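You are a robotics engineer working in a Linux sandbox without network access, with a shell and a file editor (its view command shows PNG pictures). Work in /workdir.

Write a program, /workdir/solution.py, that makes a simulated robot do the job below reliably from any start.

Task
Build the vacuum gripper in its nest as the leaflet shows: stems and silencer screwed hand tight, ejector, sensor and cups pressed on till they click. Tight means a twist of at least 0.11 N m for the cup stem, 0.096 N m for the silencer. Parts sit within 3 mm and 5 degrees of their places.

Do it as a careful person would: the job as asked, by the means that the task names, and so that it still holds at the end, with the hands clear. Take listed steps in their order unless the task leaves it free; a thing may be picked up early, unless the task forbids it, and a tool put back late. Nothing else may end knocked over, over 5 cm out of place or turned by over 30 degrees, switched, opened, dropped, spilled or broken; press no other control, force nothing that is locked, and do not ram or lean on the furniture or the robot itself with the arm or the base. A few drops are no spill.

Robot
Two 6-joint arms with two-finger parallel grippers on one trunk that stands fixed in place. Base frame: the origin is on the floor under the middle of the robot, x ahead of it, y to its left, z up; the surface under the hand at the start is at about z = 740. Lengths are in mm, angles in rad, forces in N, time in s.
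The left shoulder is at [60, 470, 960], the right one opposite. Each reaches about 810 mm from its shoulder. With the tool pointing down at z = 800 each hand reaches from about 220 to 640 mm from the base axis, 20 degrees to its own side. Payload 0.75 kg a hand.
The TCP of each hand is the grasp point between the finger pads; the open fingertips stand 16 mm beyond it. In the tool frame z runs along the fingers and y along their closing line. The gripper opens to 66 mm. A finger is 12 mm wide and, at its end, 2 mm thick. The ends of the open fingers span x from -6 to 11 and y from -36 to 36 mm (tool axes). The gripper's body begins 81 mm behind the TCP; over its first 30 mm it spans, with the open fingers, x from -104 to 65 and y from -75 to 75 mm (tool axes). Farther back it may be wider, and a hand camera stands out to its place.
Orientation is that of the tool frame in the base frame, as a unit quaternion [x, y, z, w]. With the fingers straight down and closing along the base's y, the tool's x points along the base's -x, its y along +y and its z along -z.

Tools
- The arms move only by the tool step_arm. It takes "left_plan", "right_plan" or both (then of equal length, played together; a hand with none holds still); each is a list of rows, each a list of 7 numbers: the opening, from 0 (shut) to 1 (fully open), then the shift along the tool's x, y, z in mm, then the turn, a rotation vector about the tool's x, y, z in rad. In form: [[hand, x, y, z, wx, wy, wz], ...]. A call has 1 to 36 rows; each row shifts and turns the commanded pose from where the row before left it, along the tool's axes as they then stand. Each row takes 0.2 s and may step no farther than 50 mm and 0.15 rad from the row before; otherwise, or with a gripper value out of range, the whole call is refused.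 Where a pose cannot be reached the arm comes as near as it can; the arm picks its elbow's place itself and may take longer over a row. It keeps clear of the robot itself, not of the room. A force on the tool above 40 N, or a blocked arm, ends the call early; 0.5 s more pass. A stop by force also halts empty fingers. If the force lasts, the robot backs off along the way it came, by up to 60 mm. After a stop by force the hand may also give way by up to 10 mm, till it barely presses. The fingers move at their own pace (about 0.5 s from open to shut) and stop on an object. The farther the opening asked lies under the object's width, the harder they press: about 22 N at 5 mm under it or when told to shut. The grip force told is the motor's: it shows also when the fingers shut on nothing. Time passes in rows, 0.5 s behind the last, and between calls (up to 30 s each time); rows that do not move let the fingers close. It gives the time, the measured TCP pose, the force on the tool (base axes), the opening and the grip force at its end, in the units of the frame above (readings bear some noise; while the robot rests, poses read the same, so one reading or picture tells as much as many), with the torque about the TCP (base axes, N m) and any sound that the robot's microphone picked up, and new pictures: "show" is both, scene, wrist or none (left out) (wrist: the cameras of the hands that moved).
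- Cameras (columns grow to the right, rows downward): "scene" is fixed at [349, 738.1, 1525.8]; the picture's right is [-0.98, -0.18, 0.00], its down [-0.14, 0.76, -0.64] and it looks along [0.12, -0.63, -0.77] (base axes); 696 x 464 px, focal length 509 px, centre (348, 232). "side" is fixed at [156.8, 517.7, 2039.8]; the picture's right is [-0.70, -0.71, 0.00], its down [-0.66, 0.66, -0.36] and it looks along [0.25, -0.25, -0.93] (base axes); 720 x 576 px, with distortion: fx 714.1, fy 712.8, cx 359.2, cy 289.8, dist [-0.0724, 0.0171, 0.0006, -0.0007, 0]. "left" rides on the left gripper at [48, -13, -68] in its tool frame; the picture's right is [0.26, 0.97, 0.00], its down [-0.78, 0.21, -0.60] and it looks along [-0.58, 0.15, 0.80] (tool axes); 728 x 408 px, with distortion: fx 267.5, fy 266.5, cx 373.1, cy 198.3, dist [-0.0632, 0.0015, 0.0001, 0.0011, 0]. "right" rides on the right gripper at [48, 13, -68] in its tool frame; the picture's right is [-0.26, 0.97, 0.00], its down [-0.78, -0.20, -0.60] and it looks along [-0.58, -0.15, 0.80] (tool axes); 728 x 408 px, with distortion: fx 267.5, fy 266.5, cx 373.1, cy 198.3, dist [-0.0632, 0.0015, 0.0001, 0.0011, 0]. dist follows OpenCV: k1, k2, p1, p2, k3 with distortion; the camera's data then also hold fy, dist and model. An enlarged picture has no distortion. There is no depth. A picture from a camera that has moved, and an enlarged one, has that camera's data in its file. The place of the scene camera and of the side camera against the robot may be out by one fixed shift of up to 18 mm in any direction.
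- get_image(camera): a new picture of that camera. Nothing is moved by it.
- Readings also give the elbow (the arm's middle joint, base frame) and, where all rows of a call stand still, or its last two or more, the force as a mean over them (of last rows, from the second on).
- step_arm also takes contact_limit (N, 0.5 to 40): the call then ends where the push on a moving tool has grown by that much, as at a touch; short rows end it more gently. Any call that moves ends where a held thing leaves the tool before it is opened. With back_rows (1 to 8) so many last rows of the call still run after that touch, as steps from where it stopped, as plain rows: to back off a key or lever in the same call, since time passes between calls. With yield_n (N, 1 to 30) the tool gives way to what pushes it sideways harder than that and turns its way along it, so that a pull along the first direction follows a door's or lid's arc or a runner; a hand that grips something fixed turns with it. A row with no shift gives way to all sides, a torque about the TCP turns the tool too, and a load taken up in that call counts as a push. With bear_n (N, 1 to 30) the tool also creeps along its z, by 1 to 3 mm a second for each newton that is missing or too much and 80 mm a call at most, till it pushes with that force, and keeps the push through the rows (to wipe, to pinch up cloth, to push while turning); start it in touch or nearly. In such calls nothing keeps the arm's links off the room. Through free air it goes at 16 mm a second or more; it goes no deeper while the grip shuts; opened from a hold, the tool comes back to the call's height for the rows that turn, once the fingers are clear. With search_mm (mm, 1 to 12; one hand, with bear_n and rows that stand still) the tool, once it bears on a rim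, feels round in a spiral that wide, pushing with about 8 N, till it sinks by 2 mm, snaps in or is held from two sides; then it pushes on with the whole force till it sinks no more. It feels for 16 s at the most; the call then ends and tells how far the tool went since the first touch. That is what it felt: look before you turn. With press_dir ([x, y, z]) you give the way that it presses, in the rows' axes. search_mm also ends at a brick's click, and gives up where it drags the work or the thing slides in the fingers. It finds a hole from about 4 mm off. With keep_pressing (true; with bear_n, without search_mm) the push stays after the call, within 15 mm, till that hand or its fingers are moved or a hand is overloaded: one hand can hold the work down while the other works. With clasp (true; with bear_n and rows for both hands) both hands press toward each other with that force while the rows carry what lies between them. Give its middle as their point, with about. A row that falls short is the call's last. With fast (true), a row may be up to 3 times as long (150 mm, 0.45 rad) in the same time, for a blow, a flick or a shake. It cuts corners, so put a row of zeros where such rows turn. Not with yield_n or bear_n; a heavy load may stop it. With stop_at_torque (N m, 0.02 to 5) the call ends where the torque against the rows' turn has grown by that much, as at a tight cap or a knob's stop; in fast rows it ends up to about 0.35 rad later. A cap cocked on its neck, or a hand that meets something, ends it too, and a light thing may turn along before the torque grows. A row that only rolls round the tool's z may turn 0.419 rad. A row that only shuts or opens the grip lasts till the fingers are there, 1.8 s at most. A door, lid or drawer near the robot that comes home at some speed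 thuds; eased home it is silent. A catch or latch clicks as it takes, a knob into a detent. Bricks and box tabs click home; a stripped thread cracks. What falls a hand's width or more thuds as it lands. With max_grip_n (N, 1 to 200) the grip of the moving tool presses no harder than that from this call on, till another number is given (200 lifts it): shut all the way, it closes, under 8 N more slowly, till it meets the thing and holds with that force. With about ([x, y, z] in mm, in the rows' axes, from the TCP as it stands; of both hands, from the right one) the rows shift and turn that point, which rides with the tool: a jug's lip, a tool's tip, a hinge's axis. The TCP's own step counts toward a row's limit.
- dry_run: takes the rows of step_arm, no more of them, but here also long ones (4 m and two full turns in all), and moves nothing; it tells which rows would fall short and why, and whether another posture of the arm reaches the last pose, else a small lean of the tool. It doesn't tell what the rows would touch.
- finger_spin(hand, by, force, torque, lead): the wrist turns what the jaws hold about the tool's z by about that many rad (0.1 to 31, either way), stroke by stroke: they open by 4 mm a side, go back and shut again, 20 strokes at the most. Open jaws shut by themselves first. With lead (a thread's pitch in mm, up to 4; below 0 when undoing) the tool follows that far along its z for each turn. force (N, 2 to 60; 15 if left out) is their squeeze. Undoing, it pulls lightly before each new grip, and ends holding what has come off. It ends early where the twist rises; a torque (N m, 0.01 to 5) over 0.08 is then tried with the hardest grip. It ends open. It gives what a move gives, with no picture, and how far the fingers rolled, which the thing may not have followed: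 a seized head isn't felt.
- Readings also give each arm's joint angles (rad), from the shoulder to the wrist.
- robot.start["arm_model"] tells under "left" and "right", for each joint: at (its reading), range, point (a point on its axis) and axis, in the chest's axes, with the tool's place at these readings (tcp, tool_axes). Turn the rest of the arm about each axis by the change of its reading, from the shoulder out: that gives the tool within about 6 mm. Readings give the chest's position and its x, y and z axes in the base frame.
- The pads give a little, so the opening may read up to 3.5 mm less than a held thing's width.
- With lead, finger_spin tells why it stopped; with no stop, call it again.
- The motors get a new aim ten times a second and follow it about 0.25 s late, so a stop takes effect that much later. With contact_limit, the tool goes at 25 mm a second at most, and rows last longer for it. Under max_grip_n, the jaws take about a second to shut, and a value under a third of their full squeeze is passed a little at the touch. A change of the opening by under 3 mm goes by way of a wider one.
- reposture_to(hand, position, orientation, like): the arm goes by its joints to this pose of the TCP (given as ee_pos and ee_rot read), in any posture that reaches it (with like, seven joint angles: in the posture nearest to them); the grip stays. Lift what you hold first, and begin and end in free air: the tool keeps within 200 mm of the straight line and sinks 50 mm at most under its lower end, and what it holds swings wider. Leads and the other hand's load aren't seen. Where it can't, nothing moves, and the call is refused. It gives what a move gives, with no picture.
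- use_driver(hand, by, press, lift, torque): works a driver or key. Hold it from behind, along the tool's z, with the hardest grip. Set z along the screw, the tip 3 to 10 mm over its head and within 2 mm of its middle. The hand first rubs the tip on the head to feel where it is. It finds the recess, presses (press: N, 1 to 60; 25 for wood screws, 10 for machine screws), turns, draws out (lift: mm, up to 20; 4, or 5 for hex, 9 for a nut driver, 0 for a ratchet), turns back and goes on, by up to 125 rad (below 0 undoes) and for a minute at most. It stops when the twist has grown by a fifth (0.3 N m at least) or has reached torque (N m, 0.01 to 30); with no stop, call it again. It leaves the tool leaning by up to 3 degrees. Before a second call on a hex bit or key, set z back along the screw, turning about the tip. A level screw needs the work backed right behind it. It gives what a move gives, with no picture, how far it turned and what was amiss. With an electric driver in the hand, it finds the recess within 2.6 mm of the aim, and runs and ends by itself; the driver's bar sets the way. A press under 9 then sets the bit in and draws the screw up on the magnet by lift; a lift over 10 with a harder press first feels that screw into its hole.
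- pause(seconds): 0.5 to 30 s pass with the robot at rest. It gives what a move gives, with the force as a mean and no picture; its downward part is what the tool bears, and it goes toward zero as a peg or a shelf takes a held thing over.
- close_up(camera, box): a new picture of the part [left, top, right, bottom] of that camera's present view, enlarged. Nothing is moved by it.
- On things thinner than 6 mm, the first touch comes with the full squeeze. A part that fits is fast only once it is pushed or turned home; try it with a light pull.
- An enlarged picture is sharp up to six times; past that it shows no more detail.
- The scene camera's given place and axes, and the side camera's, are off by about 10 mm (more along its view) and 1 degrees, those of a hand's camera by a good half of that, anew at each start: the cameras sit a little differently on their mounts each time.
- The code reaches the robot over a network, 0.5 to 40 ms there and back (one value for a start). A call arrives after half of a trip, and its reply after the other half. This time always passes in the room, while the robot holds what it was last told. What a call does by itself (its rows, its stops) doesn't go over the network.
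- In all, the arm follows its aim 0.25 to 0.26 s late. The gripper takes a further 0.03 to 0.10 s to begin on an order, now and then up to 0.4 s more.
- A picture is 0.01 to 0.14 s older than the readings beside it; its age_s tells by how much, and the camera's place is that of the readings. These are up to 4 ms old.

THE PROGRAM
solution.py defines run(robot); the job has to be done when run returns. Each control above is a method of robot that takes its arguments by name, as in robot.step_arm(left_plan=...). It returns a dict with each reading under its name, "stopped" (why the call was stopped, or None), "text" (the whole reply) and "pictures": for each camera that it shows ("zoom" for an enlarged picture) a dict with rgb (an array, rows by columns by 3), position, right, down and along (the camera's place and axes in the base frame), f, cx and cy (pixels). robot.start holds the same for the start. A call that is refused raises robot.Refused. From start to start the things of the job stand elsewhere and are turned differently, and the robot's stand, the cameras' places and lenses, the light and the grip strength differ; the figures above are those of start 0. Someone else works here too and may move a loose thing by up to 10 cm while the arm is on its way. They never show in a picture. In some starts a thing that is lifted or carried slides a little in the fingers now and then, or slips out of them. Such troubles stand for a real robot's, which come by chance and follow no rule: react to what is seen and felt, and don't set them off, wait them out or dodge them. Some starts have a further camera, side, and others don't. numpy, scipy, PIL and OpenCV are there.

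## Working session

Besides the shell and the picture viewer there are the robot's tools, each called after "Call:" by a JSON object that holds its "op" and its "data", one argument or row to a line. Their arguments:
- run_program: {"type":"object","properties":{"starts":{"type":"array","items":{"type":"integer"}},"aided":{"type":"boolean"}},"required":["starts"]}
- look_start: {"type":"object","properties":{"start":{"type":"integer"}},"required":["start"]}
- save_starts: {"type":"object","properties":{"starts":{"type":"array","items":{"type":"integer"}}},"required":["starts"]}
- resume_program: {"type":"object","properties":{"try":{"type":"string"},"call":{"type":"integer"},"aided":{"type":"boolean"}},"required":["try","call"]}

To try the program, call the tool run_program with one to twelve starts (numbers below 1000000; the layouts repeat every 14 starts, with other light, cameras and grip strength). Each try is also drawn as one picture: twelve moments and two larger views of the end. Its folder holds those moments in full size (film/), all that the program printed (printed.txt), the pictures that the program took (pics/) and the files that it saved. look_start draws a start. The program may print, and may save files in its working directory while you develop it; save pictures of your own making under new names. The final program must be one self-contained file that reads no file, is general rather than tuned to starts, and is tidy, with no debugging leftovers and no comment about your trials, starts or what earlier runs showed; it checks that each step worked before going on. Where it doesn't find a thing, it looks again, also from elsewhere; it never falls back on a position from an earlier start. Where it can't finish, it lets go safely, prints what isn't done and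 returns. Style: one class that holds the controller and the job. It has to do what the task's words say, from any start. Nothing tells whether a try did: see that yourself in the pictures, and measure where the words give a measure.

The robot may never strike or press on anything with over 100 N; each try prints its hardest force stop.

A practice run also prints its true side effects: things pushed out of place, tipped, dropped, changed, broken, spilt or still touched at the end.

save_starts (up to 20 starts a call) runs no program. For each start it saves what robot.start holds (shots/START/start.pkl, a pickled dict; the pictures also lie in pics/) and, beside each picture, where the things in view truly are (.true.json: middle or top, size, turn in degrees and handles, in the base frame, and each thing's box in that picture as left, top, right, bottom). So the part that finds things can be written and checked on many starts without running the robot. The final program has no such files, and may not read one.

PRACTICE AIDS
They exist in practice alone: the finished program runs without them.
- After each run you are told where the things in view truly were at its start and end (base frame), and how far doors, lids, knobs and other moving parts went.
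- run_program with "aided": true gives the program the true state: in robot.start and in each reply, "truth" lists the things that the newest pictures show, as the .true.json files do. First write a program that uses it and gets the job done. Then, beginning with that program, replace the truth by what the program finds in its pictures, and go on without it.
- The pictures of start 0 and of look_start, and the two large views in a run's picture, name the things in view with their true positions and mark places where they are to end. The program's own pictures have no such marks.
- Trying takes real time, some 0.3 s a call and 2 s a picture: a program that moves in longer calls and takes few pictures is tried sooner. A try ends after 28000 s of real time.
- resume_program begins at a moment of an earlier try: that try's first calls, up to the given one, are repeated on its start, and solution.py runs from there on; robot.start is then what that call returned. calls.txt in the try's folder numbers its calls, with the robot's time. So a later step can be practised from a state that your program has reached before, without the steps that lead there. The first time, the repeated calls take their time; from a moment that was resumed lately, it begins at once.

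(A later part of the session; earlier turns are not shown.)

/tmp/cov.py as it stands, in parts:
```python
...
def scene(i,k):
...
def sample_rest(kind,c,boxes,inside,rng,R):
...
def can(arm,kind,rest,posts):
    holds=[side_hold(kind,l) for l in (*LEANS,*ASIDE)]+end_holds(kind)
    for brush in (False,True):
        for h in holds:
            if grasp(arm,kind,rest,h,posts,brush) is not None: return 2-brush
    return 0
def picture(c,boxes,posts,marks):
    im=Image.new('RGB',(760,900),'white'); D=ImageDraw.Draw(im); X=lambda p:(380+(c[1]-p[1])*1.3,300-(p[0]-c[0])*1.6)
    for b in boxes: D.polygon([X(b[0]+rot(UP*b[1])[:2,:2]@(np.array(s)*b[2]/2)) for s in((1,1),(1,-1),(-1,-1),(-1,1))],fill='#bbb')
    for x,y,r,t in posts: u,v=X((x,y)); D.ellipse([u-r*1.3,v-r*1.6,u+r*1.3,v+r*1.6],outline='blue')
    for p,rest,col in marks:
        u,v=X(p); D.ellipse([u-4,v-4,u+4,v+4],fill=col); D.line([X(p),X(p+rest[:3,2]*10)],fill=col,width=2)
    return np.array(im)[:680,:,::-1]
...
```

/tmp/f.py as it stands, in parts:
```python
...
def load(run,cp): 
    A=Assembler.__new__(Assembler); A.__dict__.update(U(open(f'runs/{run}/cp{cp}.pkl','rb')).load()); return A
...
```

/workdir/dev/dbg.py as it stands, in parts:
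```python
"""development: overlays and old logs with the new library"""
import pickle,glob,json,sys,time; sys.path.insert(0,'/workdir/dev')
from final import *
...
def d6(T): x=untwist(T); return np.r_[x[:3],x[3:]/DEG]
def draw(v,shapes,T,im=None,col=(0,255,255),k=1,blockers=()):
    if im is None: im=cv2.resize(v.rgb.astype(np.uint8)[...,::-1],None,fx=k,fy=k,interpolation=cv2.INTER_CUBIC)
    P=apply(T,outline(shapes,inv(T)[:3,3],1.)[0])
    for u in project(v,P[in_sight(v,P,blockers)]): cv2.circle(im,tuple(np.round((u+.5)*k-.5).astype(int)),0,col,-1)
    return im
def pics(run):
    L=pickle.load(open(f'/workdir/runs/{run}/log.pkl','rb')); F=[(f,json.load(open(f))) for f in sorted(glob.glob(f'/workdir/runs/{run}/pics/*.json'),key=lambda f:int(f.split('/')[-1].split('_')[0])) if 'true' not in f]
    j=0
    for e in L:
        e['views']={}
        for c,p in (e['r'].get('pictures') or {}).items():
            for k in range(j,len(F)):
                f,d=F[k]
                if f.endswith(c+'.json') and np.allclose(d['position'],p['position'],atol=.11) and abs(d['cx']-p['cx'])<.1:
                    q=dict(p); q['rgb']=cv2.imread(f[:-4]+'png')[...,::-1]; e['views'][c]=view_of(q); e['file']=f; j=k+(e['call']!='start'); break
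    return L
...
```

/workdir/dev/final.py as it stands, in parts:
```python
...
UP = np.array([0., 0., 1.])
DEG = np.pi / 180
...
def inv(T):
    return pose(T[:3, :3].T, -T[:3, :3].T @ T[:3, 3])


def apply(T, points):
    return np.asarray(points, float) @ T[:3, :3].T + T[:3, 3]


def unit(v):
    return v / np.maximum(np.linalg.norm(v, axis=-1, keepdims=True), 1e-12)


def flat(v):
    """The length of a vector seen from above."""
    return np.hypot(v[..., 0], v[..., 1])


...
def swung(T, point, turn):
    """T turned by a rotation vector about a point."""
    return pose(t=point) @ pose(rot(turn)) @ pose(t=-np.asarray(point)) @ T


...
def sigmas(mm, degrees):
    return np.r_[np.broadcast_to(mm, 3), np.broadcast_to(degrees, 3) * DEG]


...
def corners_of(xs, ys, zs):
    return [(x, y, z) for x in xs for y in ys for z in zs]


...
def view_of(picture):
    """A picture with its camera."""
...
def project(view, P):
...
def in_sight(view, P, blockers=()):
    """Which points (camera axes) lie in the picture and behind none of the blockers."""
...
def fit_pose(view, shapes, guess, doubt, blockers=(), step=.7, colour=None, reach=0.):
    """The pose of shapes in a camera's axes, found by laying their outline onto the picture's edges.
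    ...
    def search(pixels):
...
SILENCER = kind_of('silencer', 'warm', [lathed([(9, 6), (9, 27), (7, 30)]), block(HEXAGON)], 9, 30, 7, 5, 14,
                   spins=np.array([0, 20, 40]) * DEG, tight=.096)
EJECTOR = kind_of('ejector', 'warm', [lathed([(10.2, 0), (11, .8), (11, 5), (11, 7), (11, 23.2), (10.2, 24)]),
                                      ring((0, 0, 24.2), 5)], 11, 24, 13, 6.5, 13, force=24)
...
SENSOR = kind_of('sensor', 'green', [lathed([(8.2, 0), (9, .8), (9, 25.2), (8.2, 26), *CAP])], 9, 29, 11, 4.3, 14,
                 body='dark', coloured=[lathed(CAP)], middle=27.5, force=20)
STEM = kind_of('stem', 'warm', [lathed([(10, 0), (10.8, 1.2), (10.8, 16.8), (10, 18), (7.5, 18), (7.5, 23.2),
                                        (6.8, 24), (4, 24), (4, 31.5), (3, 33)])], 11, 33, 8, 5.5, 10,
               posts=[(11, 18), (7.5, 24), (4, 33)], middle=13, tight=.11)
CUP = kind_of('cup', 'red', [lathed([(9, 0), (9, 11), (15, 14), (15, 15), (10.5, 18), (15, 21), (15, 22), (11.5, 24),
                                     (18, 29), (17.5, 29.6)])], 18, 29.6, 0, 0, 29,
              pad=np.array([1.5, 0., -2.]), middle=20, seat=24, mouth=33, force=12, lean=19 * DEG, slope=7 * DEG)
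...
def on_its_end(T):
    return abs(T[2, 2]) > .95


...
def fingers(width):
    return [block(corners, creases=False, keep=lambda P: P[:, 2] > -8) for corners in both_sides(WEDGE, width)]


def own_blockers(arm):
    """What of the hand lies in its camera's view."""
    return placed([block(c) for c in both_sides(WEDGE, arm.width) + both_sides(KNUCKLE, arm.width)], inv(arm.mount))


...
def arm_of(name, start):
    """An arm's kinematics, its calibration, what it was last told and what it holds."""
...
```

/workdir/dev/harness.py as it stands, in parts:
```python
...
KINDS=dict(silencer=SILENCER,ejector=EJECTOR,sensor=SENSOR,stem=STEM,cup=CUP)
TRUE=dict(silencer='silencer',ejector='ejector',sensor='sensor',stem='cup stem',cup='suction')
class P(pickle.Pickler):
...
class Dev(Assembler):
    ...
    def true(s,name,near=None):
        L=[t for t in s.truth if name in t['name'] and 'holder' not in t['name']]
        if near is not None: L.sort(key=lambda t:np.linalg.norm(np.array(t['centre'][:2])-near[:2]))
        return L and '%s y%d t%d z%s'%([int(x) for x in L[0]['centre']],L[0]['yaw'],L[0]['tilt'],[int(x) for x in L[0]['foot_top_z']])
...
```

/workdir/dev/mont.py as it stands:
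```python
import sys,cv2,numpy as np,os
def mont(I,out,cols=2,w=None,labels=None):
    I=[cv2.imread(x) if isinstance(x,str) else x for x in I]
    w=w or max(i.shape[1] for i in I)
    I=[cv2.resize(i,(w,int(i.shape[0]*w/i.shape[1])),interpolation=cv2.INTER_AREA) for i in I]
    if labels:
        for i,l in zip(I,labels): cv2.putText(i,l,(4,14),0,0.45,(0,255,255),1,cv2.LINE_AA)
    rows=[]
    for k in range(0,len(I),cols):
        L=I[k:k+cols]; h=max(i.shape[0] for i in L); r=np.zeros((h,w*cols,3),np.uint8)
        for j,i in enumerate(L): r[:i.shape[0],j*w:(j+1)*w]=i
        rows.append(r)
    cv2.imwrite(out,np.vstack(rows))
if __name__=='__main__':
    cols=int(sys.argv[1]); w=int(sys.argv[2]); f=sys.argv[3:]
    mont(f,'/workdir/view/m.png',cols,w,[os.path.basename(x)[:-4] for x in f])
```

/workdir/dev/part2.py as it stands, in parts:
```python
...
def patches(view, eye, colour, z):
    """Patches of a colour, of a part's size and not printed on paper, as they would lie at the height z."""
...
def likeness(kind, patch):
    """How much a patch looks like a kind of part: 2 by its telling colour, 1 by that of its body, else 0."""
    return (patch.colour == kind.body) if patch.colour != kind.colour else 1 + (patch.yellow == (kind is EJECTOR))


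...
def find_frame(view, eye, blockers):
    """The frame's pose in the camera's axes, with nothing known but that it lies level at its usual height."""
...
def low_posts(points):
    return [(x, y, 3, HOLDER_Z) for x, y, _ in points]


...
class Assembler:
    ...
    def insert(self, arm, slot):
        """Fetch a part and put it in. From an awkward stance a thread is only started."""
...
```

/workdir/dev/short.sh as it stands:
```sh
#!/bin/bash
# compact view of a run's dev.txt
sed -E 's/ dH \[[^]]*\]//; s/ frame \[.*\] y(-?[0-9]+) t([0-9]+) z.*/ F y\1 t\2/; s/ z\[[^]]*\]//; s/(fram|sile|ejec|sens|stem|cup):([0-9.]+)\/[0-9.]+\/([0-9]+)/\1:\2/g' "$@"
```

```bash
cd /workdir; bash dev/short.sh runs/035_start21/dev.txt | grep -v -E "guide|fingers .*\[|senses|held real|  mouth" | cut -c1-200
```

```text
#15 t20 calibrated left fram:0.96 fram:0.87 fram:1.00 fram:0.98 [0.0 0.0 -0.1 -0.2 0.2 3.4] [574.7 100.4 794.3 0.0 0.0 -0.3] []
#20 t28  fingers fram:0.71 None
#30 t39 calibrated right fram:0.99 fram:0.99 fram:0.93 [-0.0 -0.2 -0.1 0.9 0.4 -1.0] [571.5 103.3 795.6 0.0 0.0 0.3] []
#30 t39 CHECKPOINT silencer [0. 0.] real 62
#37 t46  identify left silencer [557.3 320.1 773.0] stem:0.22 sile:0.73 [556.7 320.1 771.0] tilt 0 head 0 []
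#37 t46  take left own 25 lean 25 turn -8
#46 t58  taken w 16.6 sile:0.72 sile:0.70 [0.6 -0.1 0.2 0.3 -0.2 -0.2] [0.3 0.5 -0.6] []
#46 t58  engage lean 25 [-56.0 0.0 56.0]
#61 t72   press 3 False 6 [0.4 -1.1 -3.1] [-0.1, 0.8, 11.2]
#94 t179   screw 4.10 turns 1 8 6 3 5 10 9 6 5 4 6 4 3 6 0 4 8 20 21
#101 t186   height True -0.27 fram:0.90 fram:0.68 sile:0.72 [] frame []
#101 t186 CHECKPOINT ejector [ 0. 43.] real 315
#108 t195  identify left ejector [579.0 368.7 773.0] ejec:0.86 [579.1 368.7 764.9] tilt 0 head 0 []
#108 t195  take left own 15 lean 15 turn -0
#117 t206  taken w 20.5 ejec:0.84 ejec:0.86 [-0.3 0.0 -1.2 -0.2 -0.5 0.1] [0.2 1.3 -0.5] []
#117 t206  engage lean 15 [-68.0 -12.0 44.0]
#127 t214   press 3 False 1 [-0.1 0.5 -3.5] [-11.7, 7.7, 1.5]
#133 t219    !! step_arm snap None
#133 t219   press 24 True 5 [-0.7 1.3 -10.7] [4.5, -3.5, 12.0]
#140 t226   height True -0.43 fram:0.95 fram:0.73 ejec:0.83 [] frame []
#140 t226 CHECKPOINT sensor [  0. -43.] real 388
#147 t235  identify left sensor [539.2 269.7 773.0] sens:0.83 [534.6 271.6 767.5] tilt 0 head 0 []
#147 t235  take left own 35 lean 35 turn -32
#157 t247  taken w 16.6 sens:0.87 sens:0.89 [-2.6 0.1 -1.1 -0.4 -0.1 0.3] [-0.6 2.0 -0.4] []
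#157 t247  engage lean 35 [20.0 28.0 48.0]
#177 t265   press 3 False 3 [1.0 -0.5 -3.2] [-2.6, 2.8, 4.4]
#182 t269    !! step_arm snap None
#182 t269   press 20 True 4 [-0.5 0.4 -7.5] [-2.0, 4.1, 9.0]
#189 t276   height True -0.20 fram:0.88 fram:0.59 sens:0.90 [] frame []
#189 t276 CHECKPOINT stem [ 49. -78.] real 474
#196 t286  identify left stem [384.4 263.6 773.0] stem:0.82 sile:0.15 [385.4 263.3 770.4] tilt 0 head 0 []
#196 t286  take left own 45 lean 45 turn -32
#206 t299  taken w 20.5 stem:0.63 stem:0.63 [0.7 0.1 -0.0 -0.5 0.3 0.5] [-0.7 1.9 0.2] []
#206 t299  engage lean 45 [-12.0 8.0 16.0]
#228 t318   press 3 False 1 [0.5 0.4 -3.0] [-2.8, 2.0, 2.3]
#328 t510   screw 3.87 turns 8 6 5 6 7 4 10 5 3 4 6 3 6 7 4 2 2 3 7 5 6 6 5 6 6 3 8 8 6 7 9 5 7 6 11 6 5 5 5 9 8 8 6 8 4 6 8 12 20 22
#335 t518   height True -0.26 fram:0.69 fram:0.77 stem:0.63 [] frame []
#335 t518 CHECKPOINT stem [-49. -78.] real 882
#339 t522  identify left stem [358.7 303.3 773.0] stem:0.84 sile:0.39 [359.7 303.1 770.4] tilt 0 head 0 []
#339 t522  take left own 25 lean 25 turn -44
#349 t535  taken w 20.3 stem:0.72 stem:0.74 [-0.2 0.2 -0.8 -0.9 0.6 0.4] [-1.1 1.4 0.7] []
#349 t535  engage lean 25 [-48.0 0.0 48.0]
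#376 t558   press 3 False 4 [1.1 -1.3 -4.5] [-5.9, 6.9, 4.1]
#418 t676   screw 4.22 turns 4 6 4 7 5 5 9 11 4 6 4 5 4 2 5 5 5 8 6 8 4 12 16 18 18
#425 t683   height True -0.75 fram:0.92 fram:0.60 stem:0.77 [] frame []
#425 t683 CHECKPOINT stem [49. 78.] real 1148
#429 t688  identify left stem [410.1 223.6 773.0] stem:0.76 sile:0.39 [411.8 223.0 771.5] tilt 0 head 0 []
#429 t688  take left own 25 lean 25 turn -36
#439 t701  taken w 20.3 stem:0.71 stem:0.72 [-0.1 0.1 -0.9 -0.5 -0.2 0.3] [-0.0 1.3 -0.4] []
#439 t701  engage lean 25 [-56.0 0.0 56.0]
#464 t722   press 3 False 6 [2.3 -0.8 -1.6] [-5.1, 1.8, 9.7]
#490 t741   press 3 False 5 [2.4 -0.9 -0.9] [-1.3, 1.2, 9.1]
#511 t756   press 3 False 5 [1.1 -0.6 -1.0] [-9.3, 5.0, 6.7]
#532 t770   press 3 False 1 [-0.8 0.3 -3.6] [-8.8, 4.6, 2.9]
#568 t886   screw 4.30 turns 10 4 6 2 6 8 3 8 7 6 4 2 1 7 4 3 7 13 13 9 26
#575 t893   height True -1.47 fram:0.90 fram:0.65 stem:0.67 [] frame []
#575 t893 CHECKPOINT stem [-49.  78.] real 1447
#579 t898  identify left stem [436.7 184.0 773.0] stem:0.78 sile:0.40 [438.2 183.2 771.3] tilt 0 head 0 []
#579 t898  take left own 0 lean 0 turn 0
#591 t911  taken w 20.5 stem:0.79 stem:0.73 [-0.6 0.0 -1.3 -0.2 -0.5 0.0] [0.6 0.7 -1.8] []
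#591 t911  engage lean 0 [-100.0 0.0 100.0]
#609 t925   press 3 False 1 [0.0 -0.1 -3.9] [-3.8, 1.5, 1.1]
#633 t985   screw 4.17 turns -3 0 1 4 0 7 2 4 5 1 4 2 6 4 12 23
#640 t994   height True -0.95 fram:0.96 fram:0.82 stem:0.71 [] frame []
#640 t994 CHECKPOINT cup [ 49. -78.] real 1587
#647 t1004  identify left cup [418.4 -62.5 773.0] cup:0.76 [416.4 -56.2 774.0] tilt 0 head 0 []
#647 t1004  take left own 45 lean 45 turn -24
#658 t1017  taken w 31.5 cup:0.79 cup:0.83 [-0.9 0.5 -0.0 -0.5 -0.2 0.5] [1.2 1.0 -2.1] []
#658 t1017  engage lean 45 [-20.0 0.0 20.0]
#691 t1044   press 3 False 2 [0.5 0.3 -4.1] [-10.2, 8.8, 3.7]
#695 t1047    !! step_arm snap None
#695 t1047   press 12 True 3 [0.4 -0.6 -4.3] [-8.2, 6.8, 6.8]
#702 t1054   height True -0.24 fram:0.99 fram:0.92 cup:0.84 [] frame []
#702 t1054 CHECKPOINT cup [-49. -78.] real 1681
#708 t1062  identify right cup [437.4 -117.0 773.0] cup:0.57 [433.2 -117.8 776.4] tilt 0 head 0 []
#708 t1062  put aside right
#711 t1069  take right own 0 lean 0 turn 12
#722 t1081  taken w 31.5 cup:0.82 cup:0.80 [-1.4 0.0 -1.1 0.0 -0.6 -0.0] [-0.4 0.0 -1.6] []
#737 t1095   press 1.5 False 6 [1.9 3.5 -1.8] [1.8, 0.1, -0.5]
#740 t1100  set down [360.0 20.0 754.8] tilt 0 head 0 cup:0.81
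#740 t1100  put aside -> True
#745 t1108  identify left cup [363.0 23.1 773.0] cup:0.76 [365.9 20.6 755.6] tilt 0 head 0 []
#745 t1108  take left own 30 lean 30 turn -24
#754 t1119  taken w 31.5 cup:0.72 cup:0.83 [1.8 1.2 -0.1 -1.8 0.1 1.0] [-0.0 1.4 -1.0] []
#754 t1119  engage lean 30 [-52.0 0.0 52.0]
#781 t1141   press 3 False 6 [1.0 -0.9 -9.3] [-5.9, 5.9, 3.3]
#784 t1143    !! step_arm snap None
#784 t1143   press 12 True 2 [0.3 -0.5 -1.5] [-1.4, 2.4, 6.0]
#791 t1150   height True -0.32 fram:0.98 fram:0.79 cup:0.82 [] frame []
#791 t1150 CHECKPOINT cup [49. 78.] real 1818
#797 t1158  identify right cup [456.4 -180.9 773.0] cup:0.85 [452.0 -180.9 774.9] tilt 0 head 0 []
#797 t1158  put aside right
#800 t1162  take right own 0 lean 0 turn 16
#813 t1175  taken w 31.2 cup:0.84 cup:0.75 [1.1 -0.2 -0.5 0.5 0.2 -0.0] [0.0 0.2 -0.1] []
#824 t1186   press 1.5 False 6 [1.1 1.3 -2.8] [1.5, 0.9, -0.7]
#827 t1192  set down [340.0 20.0 754.8] tilt 0 head 0 cup:0.77
#827 t1192  put aside -> True
#832 t1200  identify left cup [341.4 22.9 773.0] cup:0.78 [342.8 19.7 755.8] tilt 0 head 0 []
#832 t1200  take left own 25 lean 25 turn -0
#842 t1211  taken w 31.5 cup:0.75 cup:0.80 [1.4 -0.4 -0.6 0.4 -0.1 -0.2] [1.6 1.4 -1.6] []
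#842 t1211  engage lean 25 [-56.0 0.0 56.0]
#868 t1234   press 3 False 6 [2.7 -0.7 -8.3] [-4.3, 3.1, 1.7]
#871 t1236    !! step_arm snap None
#871 t1236   press 12 True 2 [1.2 -0.4 -2.1] [1.8, -0.8, 8.4]
#878 t1243   height True 0.75 fram:1.00 fram:0.71 cup:0.83 [] frame []
#878 t1243 CHECKPOINT cup [-49.  78.] real 1933
#884 t1250  identify right cup [476.2 -244.9 773.0] cup:0.86 [471.3 -244.3 775.0] tilt 0 head 0 []
#884 t1250  put aside right
#887 t1255  take right own 0 lean 0 turn 0
#896 t1266  taken w 31.2 cup:0.81 cup:0.78 [1.0 -0.1 0.4 0.3 -0.1 -0.0] [-0.1 0.3 -0.7] []
#908 t1279   press 1.5 False 6 [0.5 0.6 -1.9] [1.1, 1.0, 0.0]
#911 t1284  set down [360.0 20.0 754.8] tilt 0 head 0 cup:0.76
#911 t1284  put aside -> True
#916 t1291  identify left cup [361.4 20.9 773.0] cup:0.78 [363.4 18.9 755.6] tilt 0 head 0 []
#916 t1291  take left own 20 lean 20 turn 0
#926 t1303  taken w 30.7 cup:0.79 cup:0.78 [0.1 -0.2 -0.8 0.6 -0.5 -0.2] [0.9 0.8 -1.2] []
#926 t1303  engage lean 20 [-100.0 0.0 100.0]
#943 t1318   press 3 False 5 [2.1 -0.5 -3.4] [0.6, -0.5, 5.9]
#952 t1325   press 12 False 8 [-0.3 5.5 -12.3] [-3.5, 5.0, 13.3]
#959 t1332   height True 1.69 fram:0.90 fram:0.77 cup:0.79 [] frame []
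#969 t1343    !! step_arm snap None
#969 t1343   press 18 True 2 [-0.0 -0.4 -1.4] [-3.7, 3.1, 8.0]
#975 t1347   height True 0.45 fram:1.00 fram:0.78 cup:0.78 [] frame []
#978 t1351  level fram:0.98 [-0.2 -1.2 1.4 1.0 -0.3 -0.1] []
#978 t1351 recover
```

View /workdir/runs/035_start21/film.png

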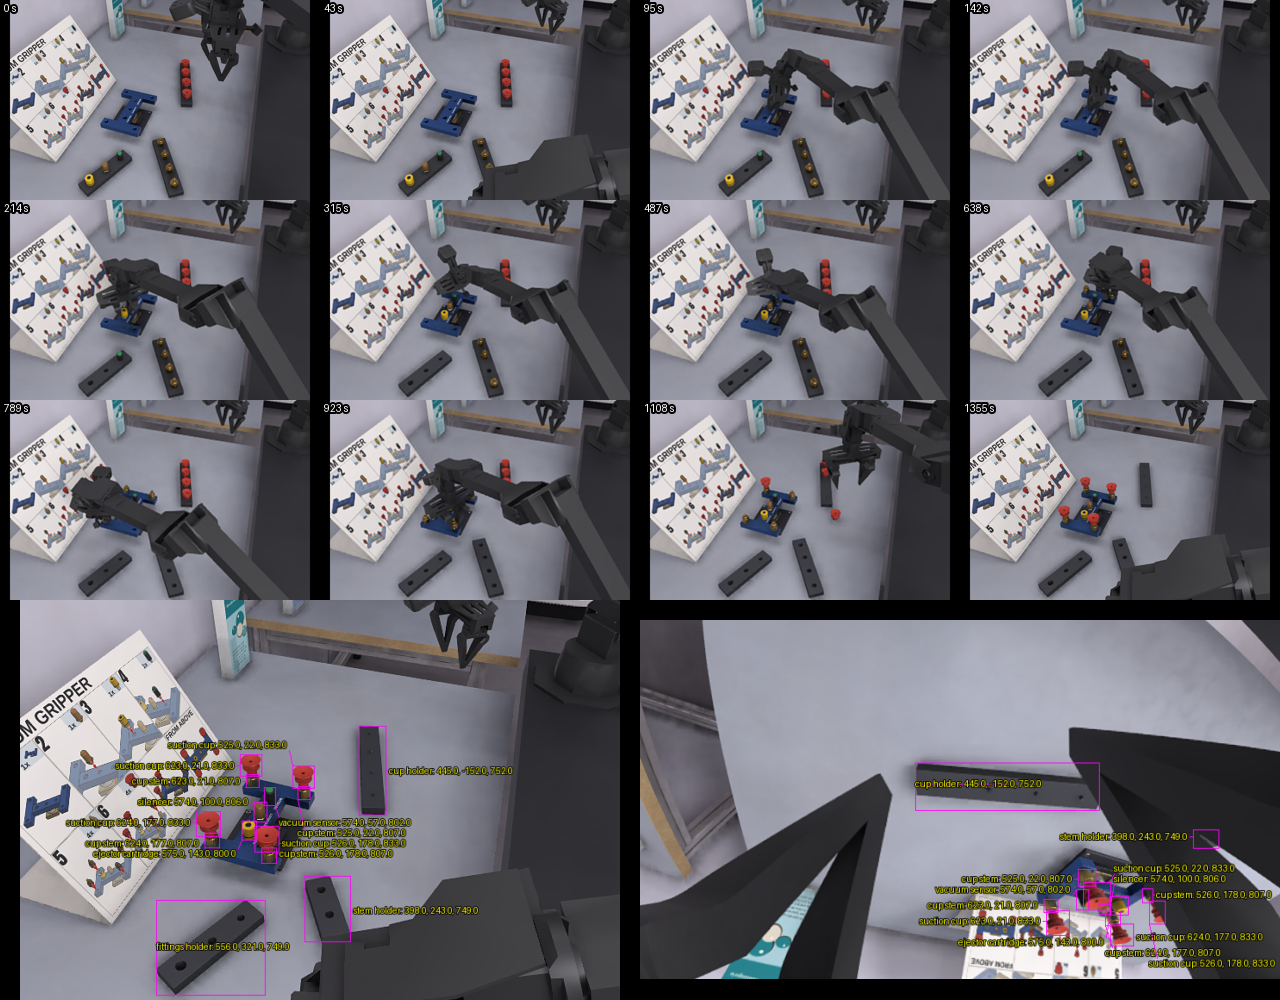

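```bash
cd /workdir; awk '/^#439/,/^#568/' runs/035_start21/dev.txt | cut -c1-210; grep -c "  mouth" runs/035_start21/dev.txt; awk '/^#4(5[0-9]|6[0-5]) /' runs/035_start21/moves.txt | cut -c1-200
```

```text
#439 t701  taken w 20.3 stem:0.71/2.74/342 stem:0.72/3.38/311 [-0.1 0.1 -0.9 -0.5 -0.2 0.3] [-0.0 1.3 -0.4] []
#439 t701 CHECKPOINT held real 1171
#439 t701  engage lean 25 [-56.0 0.0 56.0]
#443 t705   mouth fram:0.99/0.00/267 stem:0.73/3.90/312 fram:0.63/3.48/467 tip [-2.0 -0.2 16.2] tilt [0.7 -0.0] dH [-0.1 -0.1 0.3] dF [1.2 -0.4 0.2] ft 0.4 []
#446 t707   mouth stem:0.74/3.61/315 fram:0.61/3.18/275 tip [-0.1 0.1 3.9] tilt [0.3 -0.6] dH [0.1 0.1 -0.0] dF [0.1 0.1 0.0] ft 0.3 []
#458 t717   guide [-0.1 0.1 3.6] -> [-0.2 -0.1 -0.0] in 12
#464 t722   press 3 False 6 [2.3 -0.8 -1.6] [-5.1, 1.8, 9.7]
#465 t722   mouth stem:0.73/3.64/314 fram:0.63/3.34/257 tip [1.0 -0.3 -0.8] tilt [2.3 -0.9] dH [0.9 -0.1 -0.7] dF [0.1 -0.1 -0.2] ft 0.2 []
#468 t723   mouth fram:0.95/0.00/254 stem:0.69/3.60/298 fram:0.64/3.43/374 tip [0.9 -0.4 8.6] tilt [2.5 -0.7] dH [-0.0 -0.1 0.1] dF [1.5 -0.4 0.2] ft 0.3 []
#473 t727   mouth stem:0.73/3.74/316 fram:0.62/3.31/269 tip [0.4 0.4 4.2] tilt [0.2 -0.7] dH [0.1 0.0 -0.0] dF [0.2 -0.1 0.7] ft 0.4 []
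#485 t736   guide [0.4 0.4 3.9] -> [-0.4 0.1 -0.8] in 12
#490 t741   press 3 False 5 [2.4 -0.9 -0.9] [-1.3, 1.2, 9.1]
#491 t741   mouth stem:0.73/3.38/315 fram:0.62/3.14/232 tip [1.1 -0.5 -0.5] tilt [1.4 -1.6] dH [0.6 -0.0 -0.4] dF [0.2 0.0 -0.7] ft 0.1 []
#494 t742   mouth fram:1.00/0.00/251 stem:0.73/3.43/312 fram:0.60/3.22/318 tip [1.8 -0.4 7.5] tilt [1.8 -1.5] dH [0.0 -0.0 -0.0] dF [1.4 -0.5 0.1] ft 0.3 []
#497 t744   mouth stem:0.73/3.53/313 fram:0.61/3.10/280 tip [1.2 -0.7 5.5] tilt [-0.3 -0.2] dH [0.0 0.1 -0.0] dF [0.0 0.2 -0.4] ft 0.0 []
#506 t752   guide [0.4 -0.4 5.2] -> [0.1 0.2 0.6] in 9
#511 t756   press 3 False 5 [1.1 -0.6 -1.0] [-9.3, 5.0, 6.7]
#512 t756   mouth stem:0.75/3.50/324 fram:0.66/3.10/237 tip [1.5 -0.7 -0.2] tilt [0.5 -1.6] dH [0.5 -0.1 -0.5] dF [-0.3 0.2 0.3] ft 0.3 []
#515 t758   mouth fram:0.96/0.00/247 stem:0.75/3.57/326 fram:0.65/3.47/374 tip [1.5 -0.2 9.1] tilt [0.8 -1.7] dH [0.2 0.1 -0.2] dF [1.2 -0.5 0.1] ft 0.3 []
#519 t760   mouth stem:0.71/3.67/306 fram:0.67/3.29/295 tip [-0.6 -0.1 4.4] tilt [0.2 -0.2] dH [0.0 0.0 0.0] dF [0.1 0.1 0.2] ft 0.1 []
#531 t770   guide [0.1 -0.5 4.1] -> [0.2 0.1 -0.3] in 12
#532 t770   press 3 False 1 [-0.8 0.3 -3.6] [-8.8, 4.6, 2.9]
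#533 t770   mouth stem:0.75/3.58/326 fram:0.76/3.27/215 tip [-0.1 0.3 -3.8] tilt [0.1 -0.8] dH [-0.0 -0.0 0.0] dF [-1.1 0.4 0.2] ft 0.3 []
#568 t886   screw 4.30 turns 10 4 6 2 6 8 3 8 7 6 4 2 1 7 4 3 7 13 13 9 26
42
#450 creep guide 1 want [0.0 0.0 0.0 -2.9 1.9 0.0] miss [0.2 -0.1 0.2 0.9 -2.5 2.4] tcp [0.2 -0.4 0.2]
#451 creep guide 1 want [0.0 0.0 0.0 -1.9 2.3 0.0] miss [-0.1 0.6 -0.4 -4.9 0.3 1.3] tcp [0.3 0.7 -0.3]
#452 creep guide 1 want [0.0 0.0 0.0 5.2 0.0 0.0] miss [-0.5 -0.2 0.7 8.5 2.3 -5.3] tcp [-0.9 -0.6 -0.3]
#453 creep guide 1 want [0.0 0.0 0.0 -6.4 -2.9 0.0] miss [-0.5 -0.1 0.2 1.4 1.2 0.1] tcp [-0.2 0.2 -0.1]
#454 creep guide 1 want [0.0 -1.9 0.0 0.0 0.0 0.0] miss [0.1 2.3 -1.1 0.0 -0.5 1.4] tcp [0.1 -0.1 -1.0]
#455 creep guide 1 want [0.0 -1.8 0.0 0.0 0.0 0.0] miss [0.3 -3.5 0.3 0.2 0.3 0.8] tcp [0.2 -0.4 2.0]
#456 creep guide 1 want [0.0 3.3 0.0 0.0 0.0 0.0] miss [-0.5 2.6 -0.5 4.7 1.7 -2.4] tcp [-0.6 -0.1 -1.6]
#457 creep guide 1 want [0.0 0.0 0.0 -4.3 -1.3 0.0] miss [-0.1 0.1 -0.1 -0.2 -0.3 -4.6] tcp [0.1 0.0 -0.0]
#458 creep guide 1 want [0.0 -2.5 0.0 0.0 0.0 0.0] miss [0.4 -0.0 -0.1 0.1 1.4 1.5] tcp [-0.3 -0.1 -0.1]
#459 creep press 2 want [0.0 3.2 0.0 0.0 -2.5 0.0] miss [-0.2 -1.5 0.1 1.6 -9.0 0.0] tcp [1.6 -0.9 1.7]
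#460 creep press 2 want [0.0 3.2 0.0 0.0 -2.5 0.0] miss [-0.1 -0.8 -1.6 -0.5 3.7 0.2] tcp [-0.0 0.1 0.8]
#461 creep press 2 want [0.0 3.2 0.0 0.0 -2.5 0.0] miss [-0.5 -2.7 -0.2 0.3 0.9 -0.1] tcp [0.4 0.1 1.7]
#462 creep press 2 want [0.0 3.2 0.0 0.0 -2.5 0.0] miss [-0.0 -2.8 -0.4 -0.0 2.7 -0.0] tcp [0.0 -0.0 1.7]
#463 creep press 2 want [0.0 3.2 0.0 0.0 -2.5 0.0] miss [-0.1 -3.1 0.5 -0.1 1.2 -0.0] tcp [0.1 0.0 1.7]
#464 creep press 2 want [0.0 3.2 0.0 0.0 -2.5 0.0] miss [-1.5 -3.0 0.4 5.5 2.3 -3.7] tcp [0.0 0.2 1.6]
```

```bash
cd /workdir; python3 - <<'E'
import re,glob,numpy as np
for f in sorted(glob.glob('runs/0[23]*/dev.txt')):
    prev=''; n=0; out=[]; carries=0
    for l in open(f):
        if 'taken w' in l: carries+=1
        m=re.search(r'dH \[([^]]*)\]',l)
        if m:
            d=np.array(m.group(1).split(),float); n+=1
            if np.linalg.norm(d)>1.6: out.append((l.split()[0],prev,d.tolist()))
        if 'left the tool' in l and '!!' in l: out.append((l.split()[0],prev,'OUT'))
        w=l.split(); prev=w[2] if len(w)>2 else ''
    if n: print(f,carries,n,out)
E
```

```text
runs/025_start0/dev.txt 10 111 [('#102', 'engage', [0.4, 0.1, 2.2]), ('#647', 'aim', [-0.9, 1.3, -0.5]), ('#901', 'aim', [-2.4, 3.9, -2.3])]
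runs/026_start0/dev.txt 4 26 [('#61', 'aim', [0.1, 0.0, 2.8])]
runs/026_start7/dev.txt 4 46 []
runs/030_start1/dev.txt 15 36 [('#475', 'mouth', 'OUT'), ('#496', 'height', 'OUT'), ('#507', 'height', 'OUT')]
runs/033_start2/dev.txt 15 15 []
runs/034_start2/dev.txt 9 9 [('#67', 'press', [1.6, -0.0, -0.3]), ('#172', 'engage', 'OUT')]
runs/035_start21/dev.txt 14 42 [('#869', 'press', [1.5, 0.2, -0.9]), ('#944', 'press', [1.6, -0.3, -0.8])]
```

```bash
cd /workdir; cat > /tmp/cov2.py <<'E'
from cov import *
def can2(arm,kind,rest,posts,p):
    if can(arm,kind,rest,posts): return 2
    if not on_its_end(rest):
        for d in (20,-20,40,-40):
            if can(arm,kind,swung(rest,p,UP*d*DEG),posts): return 1
    return 0
ims=[]
for i,k in((0,9),(0,4),(7,9),(7,2)):
    A,c,boxes,low,posts,inside=scene(i,k); kind=A.slots[k].kind; rng=np.random.default_rng(1); marks=[]; t=time.time()
    for n in range(200):
        rest,p=sample_rest(kind,c,boxes,inside,rng,(110,100,160)); P=posts+low_posts(low[(flat(low-p)<90)&(flat(low-p)>kind.radius)])
        r=can2(A.left,kind,rest,P,p); r=r if r==2 else max(r,can2(A.right,kind,rest,P,p)); marks.append((p,rest,['red','orange','green'][r]))
    print(i,kind.name,[np.mean([m[2]==c for m in marks]) for c in('red','orange')],time.time()-t,flush=True); ims.append(picture(c,boxes,posts,marks)[80:540])
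cv2.imwrite('/workdir/view/m.png',np.vstack([np.hstack(ims[:2]),np.hstack(ims[2:])]))
E
cd /tmp; python3 cov2.py
```

```text
0 cup [np.float64(0.49), np.float64(0.075)] 50.55501437187195
0 stem [np.float64(0.485), np.float64(0.1)] 54.85212779045105
7 cup [np.float64(0.54), np.float64(0.12)] 52.955103158950806
7 sensor [np.float64(0.475), np.float64(0.18)] 49.882980823516846
```

View /workdir/view/m.png

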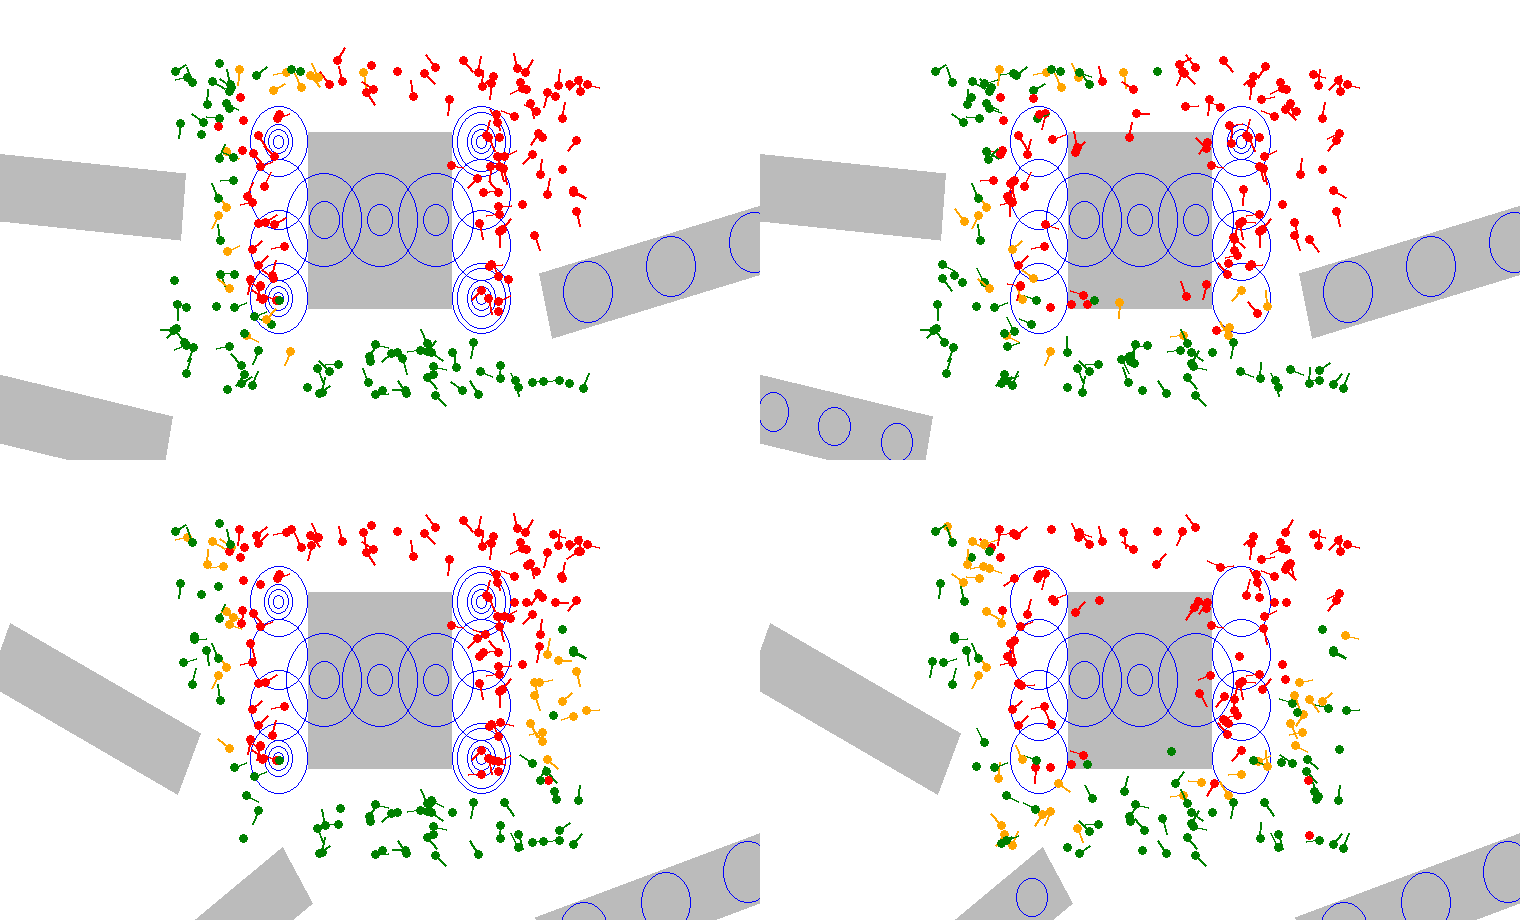

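Call:
{"op": "save_starts", "data": {
  "starts": [1000,1001,1002,1003,1004,1005,1006,1007,1008,1009,1010,1011,1012,1013,1014,1015,1016,1017,1018,1019]
}}

```text
shots/1000: start.pkl, pics/000_scene.true.json, pics/000_right.true.json, pics/000_left.true.json, pics/000_side.true.json
shots/1001: start.pkl, pics/000_scene.true.json, pics/000_right.true.json, pics/000_left.true.json, pics/000_side.true.json
shots/1002: start.pkl, pics/000_scene.true.json, pics/000_right.true.json, pics/000_left.true.json, pics/000_side.true.json
shots/1003: start.pkl, pics/000_scene.true.json, pics/000_right.true.json, pics/000_left.true.json, pics/000_side.true.json
shots/1004: start.pkl, pics/000_scene.true.json, pics/000_right.true.json, pics/000_left.true.json, pics/000_side.true.json
shots/1005: start.pkl, pics/000_scene.true.json, pics/000_right.true.json, pics/000_left.true.json, pics/000_side.true.json
shots/1006: start.pkl, pics/000_scene.true.json, pics/000_right.true.json, pics/000_left.true.json, pics/000_side.true.json
shots/1007: start.pkl, pics/000_scene.true.json, pics/000_right.true.json, pics/000_left.true.json, pics/000_side.true.json
shots/1008: start.pkl, pics/000_scene.true.json, pics/000_right.true.json, pics/000_left.true.json, pics/000_side.true.json
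shots/1009: start.pkl, pics/000_scene.true.json, pics/000_right.true.json, pics/000_left.true.json, pics/000_side.true.json
shots/1010: start.pkl, pics/000_scene.true.json, pics/000_right.true.json, pics/000_left.true.json, pics/000_side.true.json
shots/1011: start.pkl, pics/000_scene.true.json, pics/000_right.true.json, pics/000_left.true.json, pics/000_side.true.json
shots/1012: start.pkl, pics/000_scene.true.json, pics/000_right.true.json, pics/000_left.true.json, pics/000_side.true.json
shots/1013: start.pkl, pics/000_scene.true.json, pics/000_right.true.json, pics/000_left.true.json, pics/000_side.true.json
shots/1014: start.pkl, pics/000_scene.true.json, pics/000_right.true.json, pics/000_left.true.json, pics/000_side.true.json
shots/1015: start.pkl, pics/000_scene.true.json, pics/000_right.true.json, pics/000_left.true.json, pics/000_side.true.json
shots/1016: start.pkl, pics/000_scene.true.json, pics/000_right.true.json, pics/000_left.true.json, pics/000_side.true.json
shots/1017: start.pkl, pics/000_scene.true.json, pics/000_right.true.json, pics/000_left.true.json, pics/000_side.true.json
shots/1018: start.pkl, pics/000_scene.true.json, pics/000_right.true.json, pics/000_left.true.json, pics/000_side.true.json
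shots/1019: start.pkl, pics/000_scene.true.json, pics/000_right.true.json, pics/000_left.true.json, pics/000_side.true.json
```

```bash
cd /workdir; cat > /tmp/col.py <<'E'
import sys; sys.path.insert(0,'/workdir/dev')
from dbg import *
K={'silencer':SILENCER,'ejector':EJECTOR,'sensor':SENSOR,'cup stem':STEM,'suction':CUP}
ims=[]
for i in range(1000,1020):
    s=pickle.load(open(f'/workdir/shots/{i}/start.pkl','rb')); line=f'{i} L{i%14}'
    for c in('left','right','scene'):
        v=view_of(s['pictures'][c]); T=json.load(open(f'/workdir/shots/{i}/pics/000_{c}.true.json'))['things']
        P=[p for col in('red','green','warm','dark') for p in patches(v,v.place,col,773)]
        bl=own_blockers(arm_of(c,s)) if c!='scene' else ()
        miss=[];n=0
        for t in T:
            k=next((k for nme,k in K.items() if nme in t['name'] and 'holder' not in t['name']),None)
            if k is None: continue
            X=apply(inv(v.place),np.array(t['centre'])+corners_of((-25,25),(-25,25),[0]))
            if not in_sight(v,X,bl).all() or unit(np.array(t['centre'])-v.place[:3,3])[2]>-.55: continue
            n+=1; b=t['box'] if 'box' in t else None
            ok=[likeness(k,p) for p in P if (lambda u:b[0]-3<u[0]<b[2]+3 and b[1]-3<u[1]<b[3]+3)(project(v,apply(inv(v.place),p.at)))]
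            if max(ok,default=0)<2: miss.append(k.name[:3]+str(max(ok,default=0)))
        line+=f' | {c} {n} {miss}'
        if c!='scene':
            a=arm_of(c,s); f=fit_pose(v, fingers(a.width), inv(a.mount), sigmas(6, .7), (), .7, 'dark', 14); line+=' f%.2f'%f.share
            f=find_frame(v,v.place,bl); line+=' F%.2f/%d'%(f.share,f.count) if f else ' F-'
    print(line,flush=True); ims.append(cv2.resize(s['pictures']['left']['rgb'][...,::-1],(364,204)))
cv2.imwrite('/workdir/view/m.png',np.vstack([np.hstack(ims[k:k+4]) for k in range(0,20,4)]))
E
python3 /tmp/col.py
```

```text
1000 L6 | left 7 [] f0.89 F- | right 3 [] f0.87 F0.23/144 | scene 11 ['cup0', 'cup0', 'cup0', 'cup0']Traceback (most recent call last):
  File "/tmp/col.py", line 18, in <module>
    ok=[likeness(k,p) for p in P if (lambda u:b[0]-3<u[0]<b[2]+3 and b[1]-3<u[1]<b[3]+3)(project(v,apply(inv(v.place),p.at)))]
                                    ~~~~~~~~~~~~~~~~~~~~~~~~~~~~~~~~~~~~~~~~~~~~~~~~~~~~^^^^^^^^^^^^^^^^^^^^^^^^^^^^^^^^^^^^^
  File "/tmp/col.py", line 18, in <lambda>
    ok=[likeness(k,p) for p in P if (lambda u:b[0]-3<u[0]<b[2]+3 and b[1]-3<u[1]<b[3]+3)(project(v,apply(inv(v.place),p.at)))]
                                              ~^^^
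TypeError: 'NoneType' object is not subscriptable
```

```bash
cd /workdir; sed -i "s/n+=1; b=t\['box'\] if 'box' in t else None/b=t.get('box')\n            if b is None: continue\n            n+=1/" /tmp/col.py; python3 /tmp/col.py
```

```text
1000 L6 | left 7 [] f0.89 F- | right 3 [] f0.87 F0.23/144 | scene 11 ['cup0', 'cup0', 'cup0', 'cup0']
1001 L7 | left 4 [] f0.96 F0.97/289 | right 6 [] f0.98 F- | scene 10 ['ste0', 'ste0', 'ste0', 'cup0', 'cup0', 'cup0']
1002 L8 | left 8 [] f0.99 F0.22/78 | right 4 [] f1.00 F- | scene 9 []
1003 L9 | left 6 [] f1.00 F0.95/602 | right 1 [] f0.96 F0.27/179 | scene 11 []
1004 L10 | left 2 [] f0.96 F0.59/461 | right 6 [] f0.97 F0.12/182 | scene 9 ['sil0', 'eje0', 'ste0', 'ste0', 'ste0', 'ste0', 'cup0', 'cup0']
1005 L11 | left 5 [] f0.96 F0.94/225 | right 3 [] f0.99 F- | scene 11 ['ste0', 'ste0', 'ste0', 'ste0']
1006 L12 | left 7 [] f0.76 F0.77/518 | right 2 [] f0.86 F- | scene 11 ['eje1']
1007 L13 | left 8 [] f0.99 F0.28/144 | right 2 [] f0.96 F0.27/99 | scene 11 ['eje1']
1008 L0 | left 8 [] f0.87 F0.19/196 | right 3 [] f0.25 F0.16/177 | scene 11 ['cup0', 'cup0', 'cup0', 'cup0']
1009 L1 | left 6 [] f0.94 F0.82/663 | right 2 [] f0.81 F0.11/146 | scene 11 ['eje1']
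1010 L2 | left 7 [] f0.96 F0.82/599 | right 3 [] f0.99 F0.22/119 | scene 11 ['sil0', 'eje0', 'ste0', 'ste0', 'ste0', 'ste0']
1011 L3 | left 6 [] f0.95 F0.92/802 | right 3 [] f0.92 F- | scene 7 []
1012 L4 | left 7 [] f0.99 F0.83/419 | right 3 [] f0.94 F0.30/373 | scene 10 []
1013 L5 | left 7 [] f0.90 F0.97/484 | right 3 [] f0.91 F- | scene 8 ['cup0']
1014 L6 | left 8 [] f0.99 F0.95/725 | right 6 [] f0.97 F0.28/166 | scene 7 []
1015 L7 | left 11 ['cup0'] f0.98 F0.42/434 | right 4 [] f0.21 F0.25/216 | scene 8 ['cup0']
1016 L8 | left 7 [] f0.97 F- | right 4 [] f0.95 F- | scene 10 ['cup0', 'cup0', 'cup0']
1017 L9 | left 9 [] f0.94 F- | right 1 [] f0.92 F0.21/168 | scene 9 []
1018 L10 | left 10 [] f0.99 F- | right 4 [] f0.34 F0.25/197 | scene 11 ['ste0', 'ste0', 'ste0', 'ste0']
1019 L11 | left 6 [] f0.95 F0.30/379 | right 2 [] f0.97 F- | scene 8 ['ste0', 'ste0']
```

View /workdir/view/m.png

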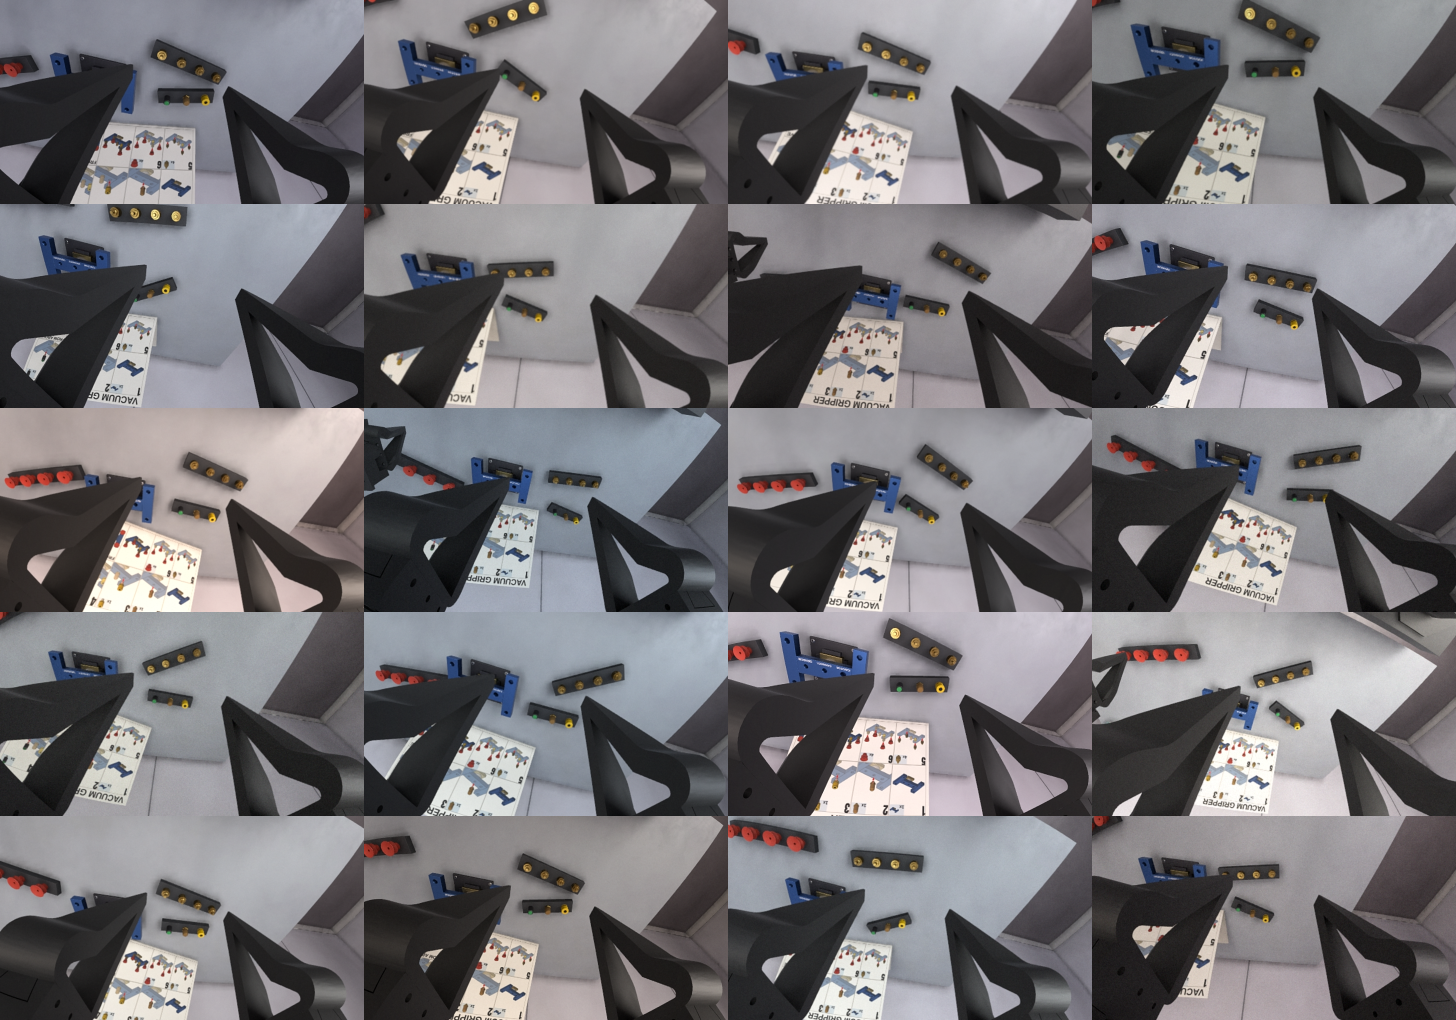

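```bash
cd /workdir; cat > /tmp/fi.py <<'E'
import sys; sys.path.insert(0,'/workdir/dev')
from dbg import *
ims=[]
for i,c in((1008,'right'),(1015,'right'),(1018,'right'),(1006,'left'),(1009,'right'),(1000,'right')):
    s=pickle.load(open(f'/workdir/shots/{i}/start.pkl','rb')); v=view_of(s['pictures'][c]); a=arm_of(c,s)
    f=fit_pose(v, fingers(a.width), inv(a.mount), sigmas(6, .7), (), .7, 'dark', 14)
    im=draw(v,fingers(a.width),inv(a.mount),col=(0,0,255)); ims.append(draw(v,fingers(a.width),f.T,im))
    print(i,c,f.share,d6(inv(f.T)@inv(a.mount)),a.width)
cv2.imwrite('/workdir/view/m.png',np.vstack([np.hstack(ims[k:k+2]) for k in range(0,6,2)]))
E
python3 /tmp/fi.py
```

```text
1008 right 0.24725274725274726 [ 2.46  0.06  4.03  0.01  0.01 -0.05] 65.9
1015 right 0.21428571428571427 [-0.87  0.68  4.84 -0.05 -0.09  0.05] 66.0
1018 right 0.34065934065934067 [ 4.05  2.87 -6.65 -0.1  -0.08  0.07] 65.9
1006 left 0.7637362637362637 [-5.38 -0.09  9.95 -0.1   0.26 -0.18] 65.9
1009 right 0.8076923076923077 [-0.95 -3.43  4.92 -0.22 -0.1   0.14] 66.0
1000 right 0.8681318681318682 [ 1.95 -6.9  -5.13 -0.01 -0.27  0.12] 66.1
```

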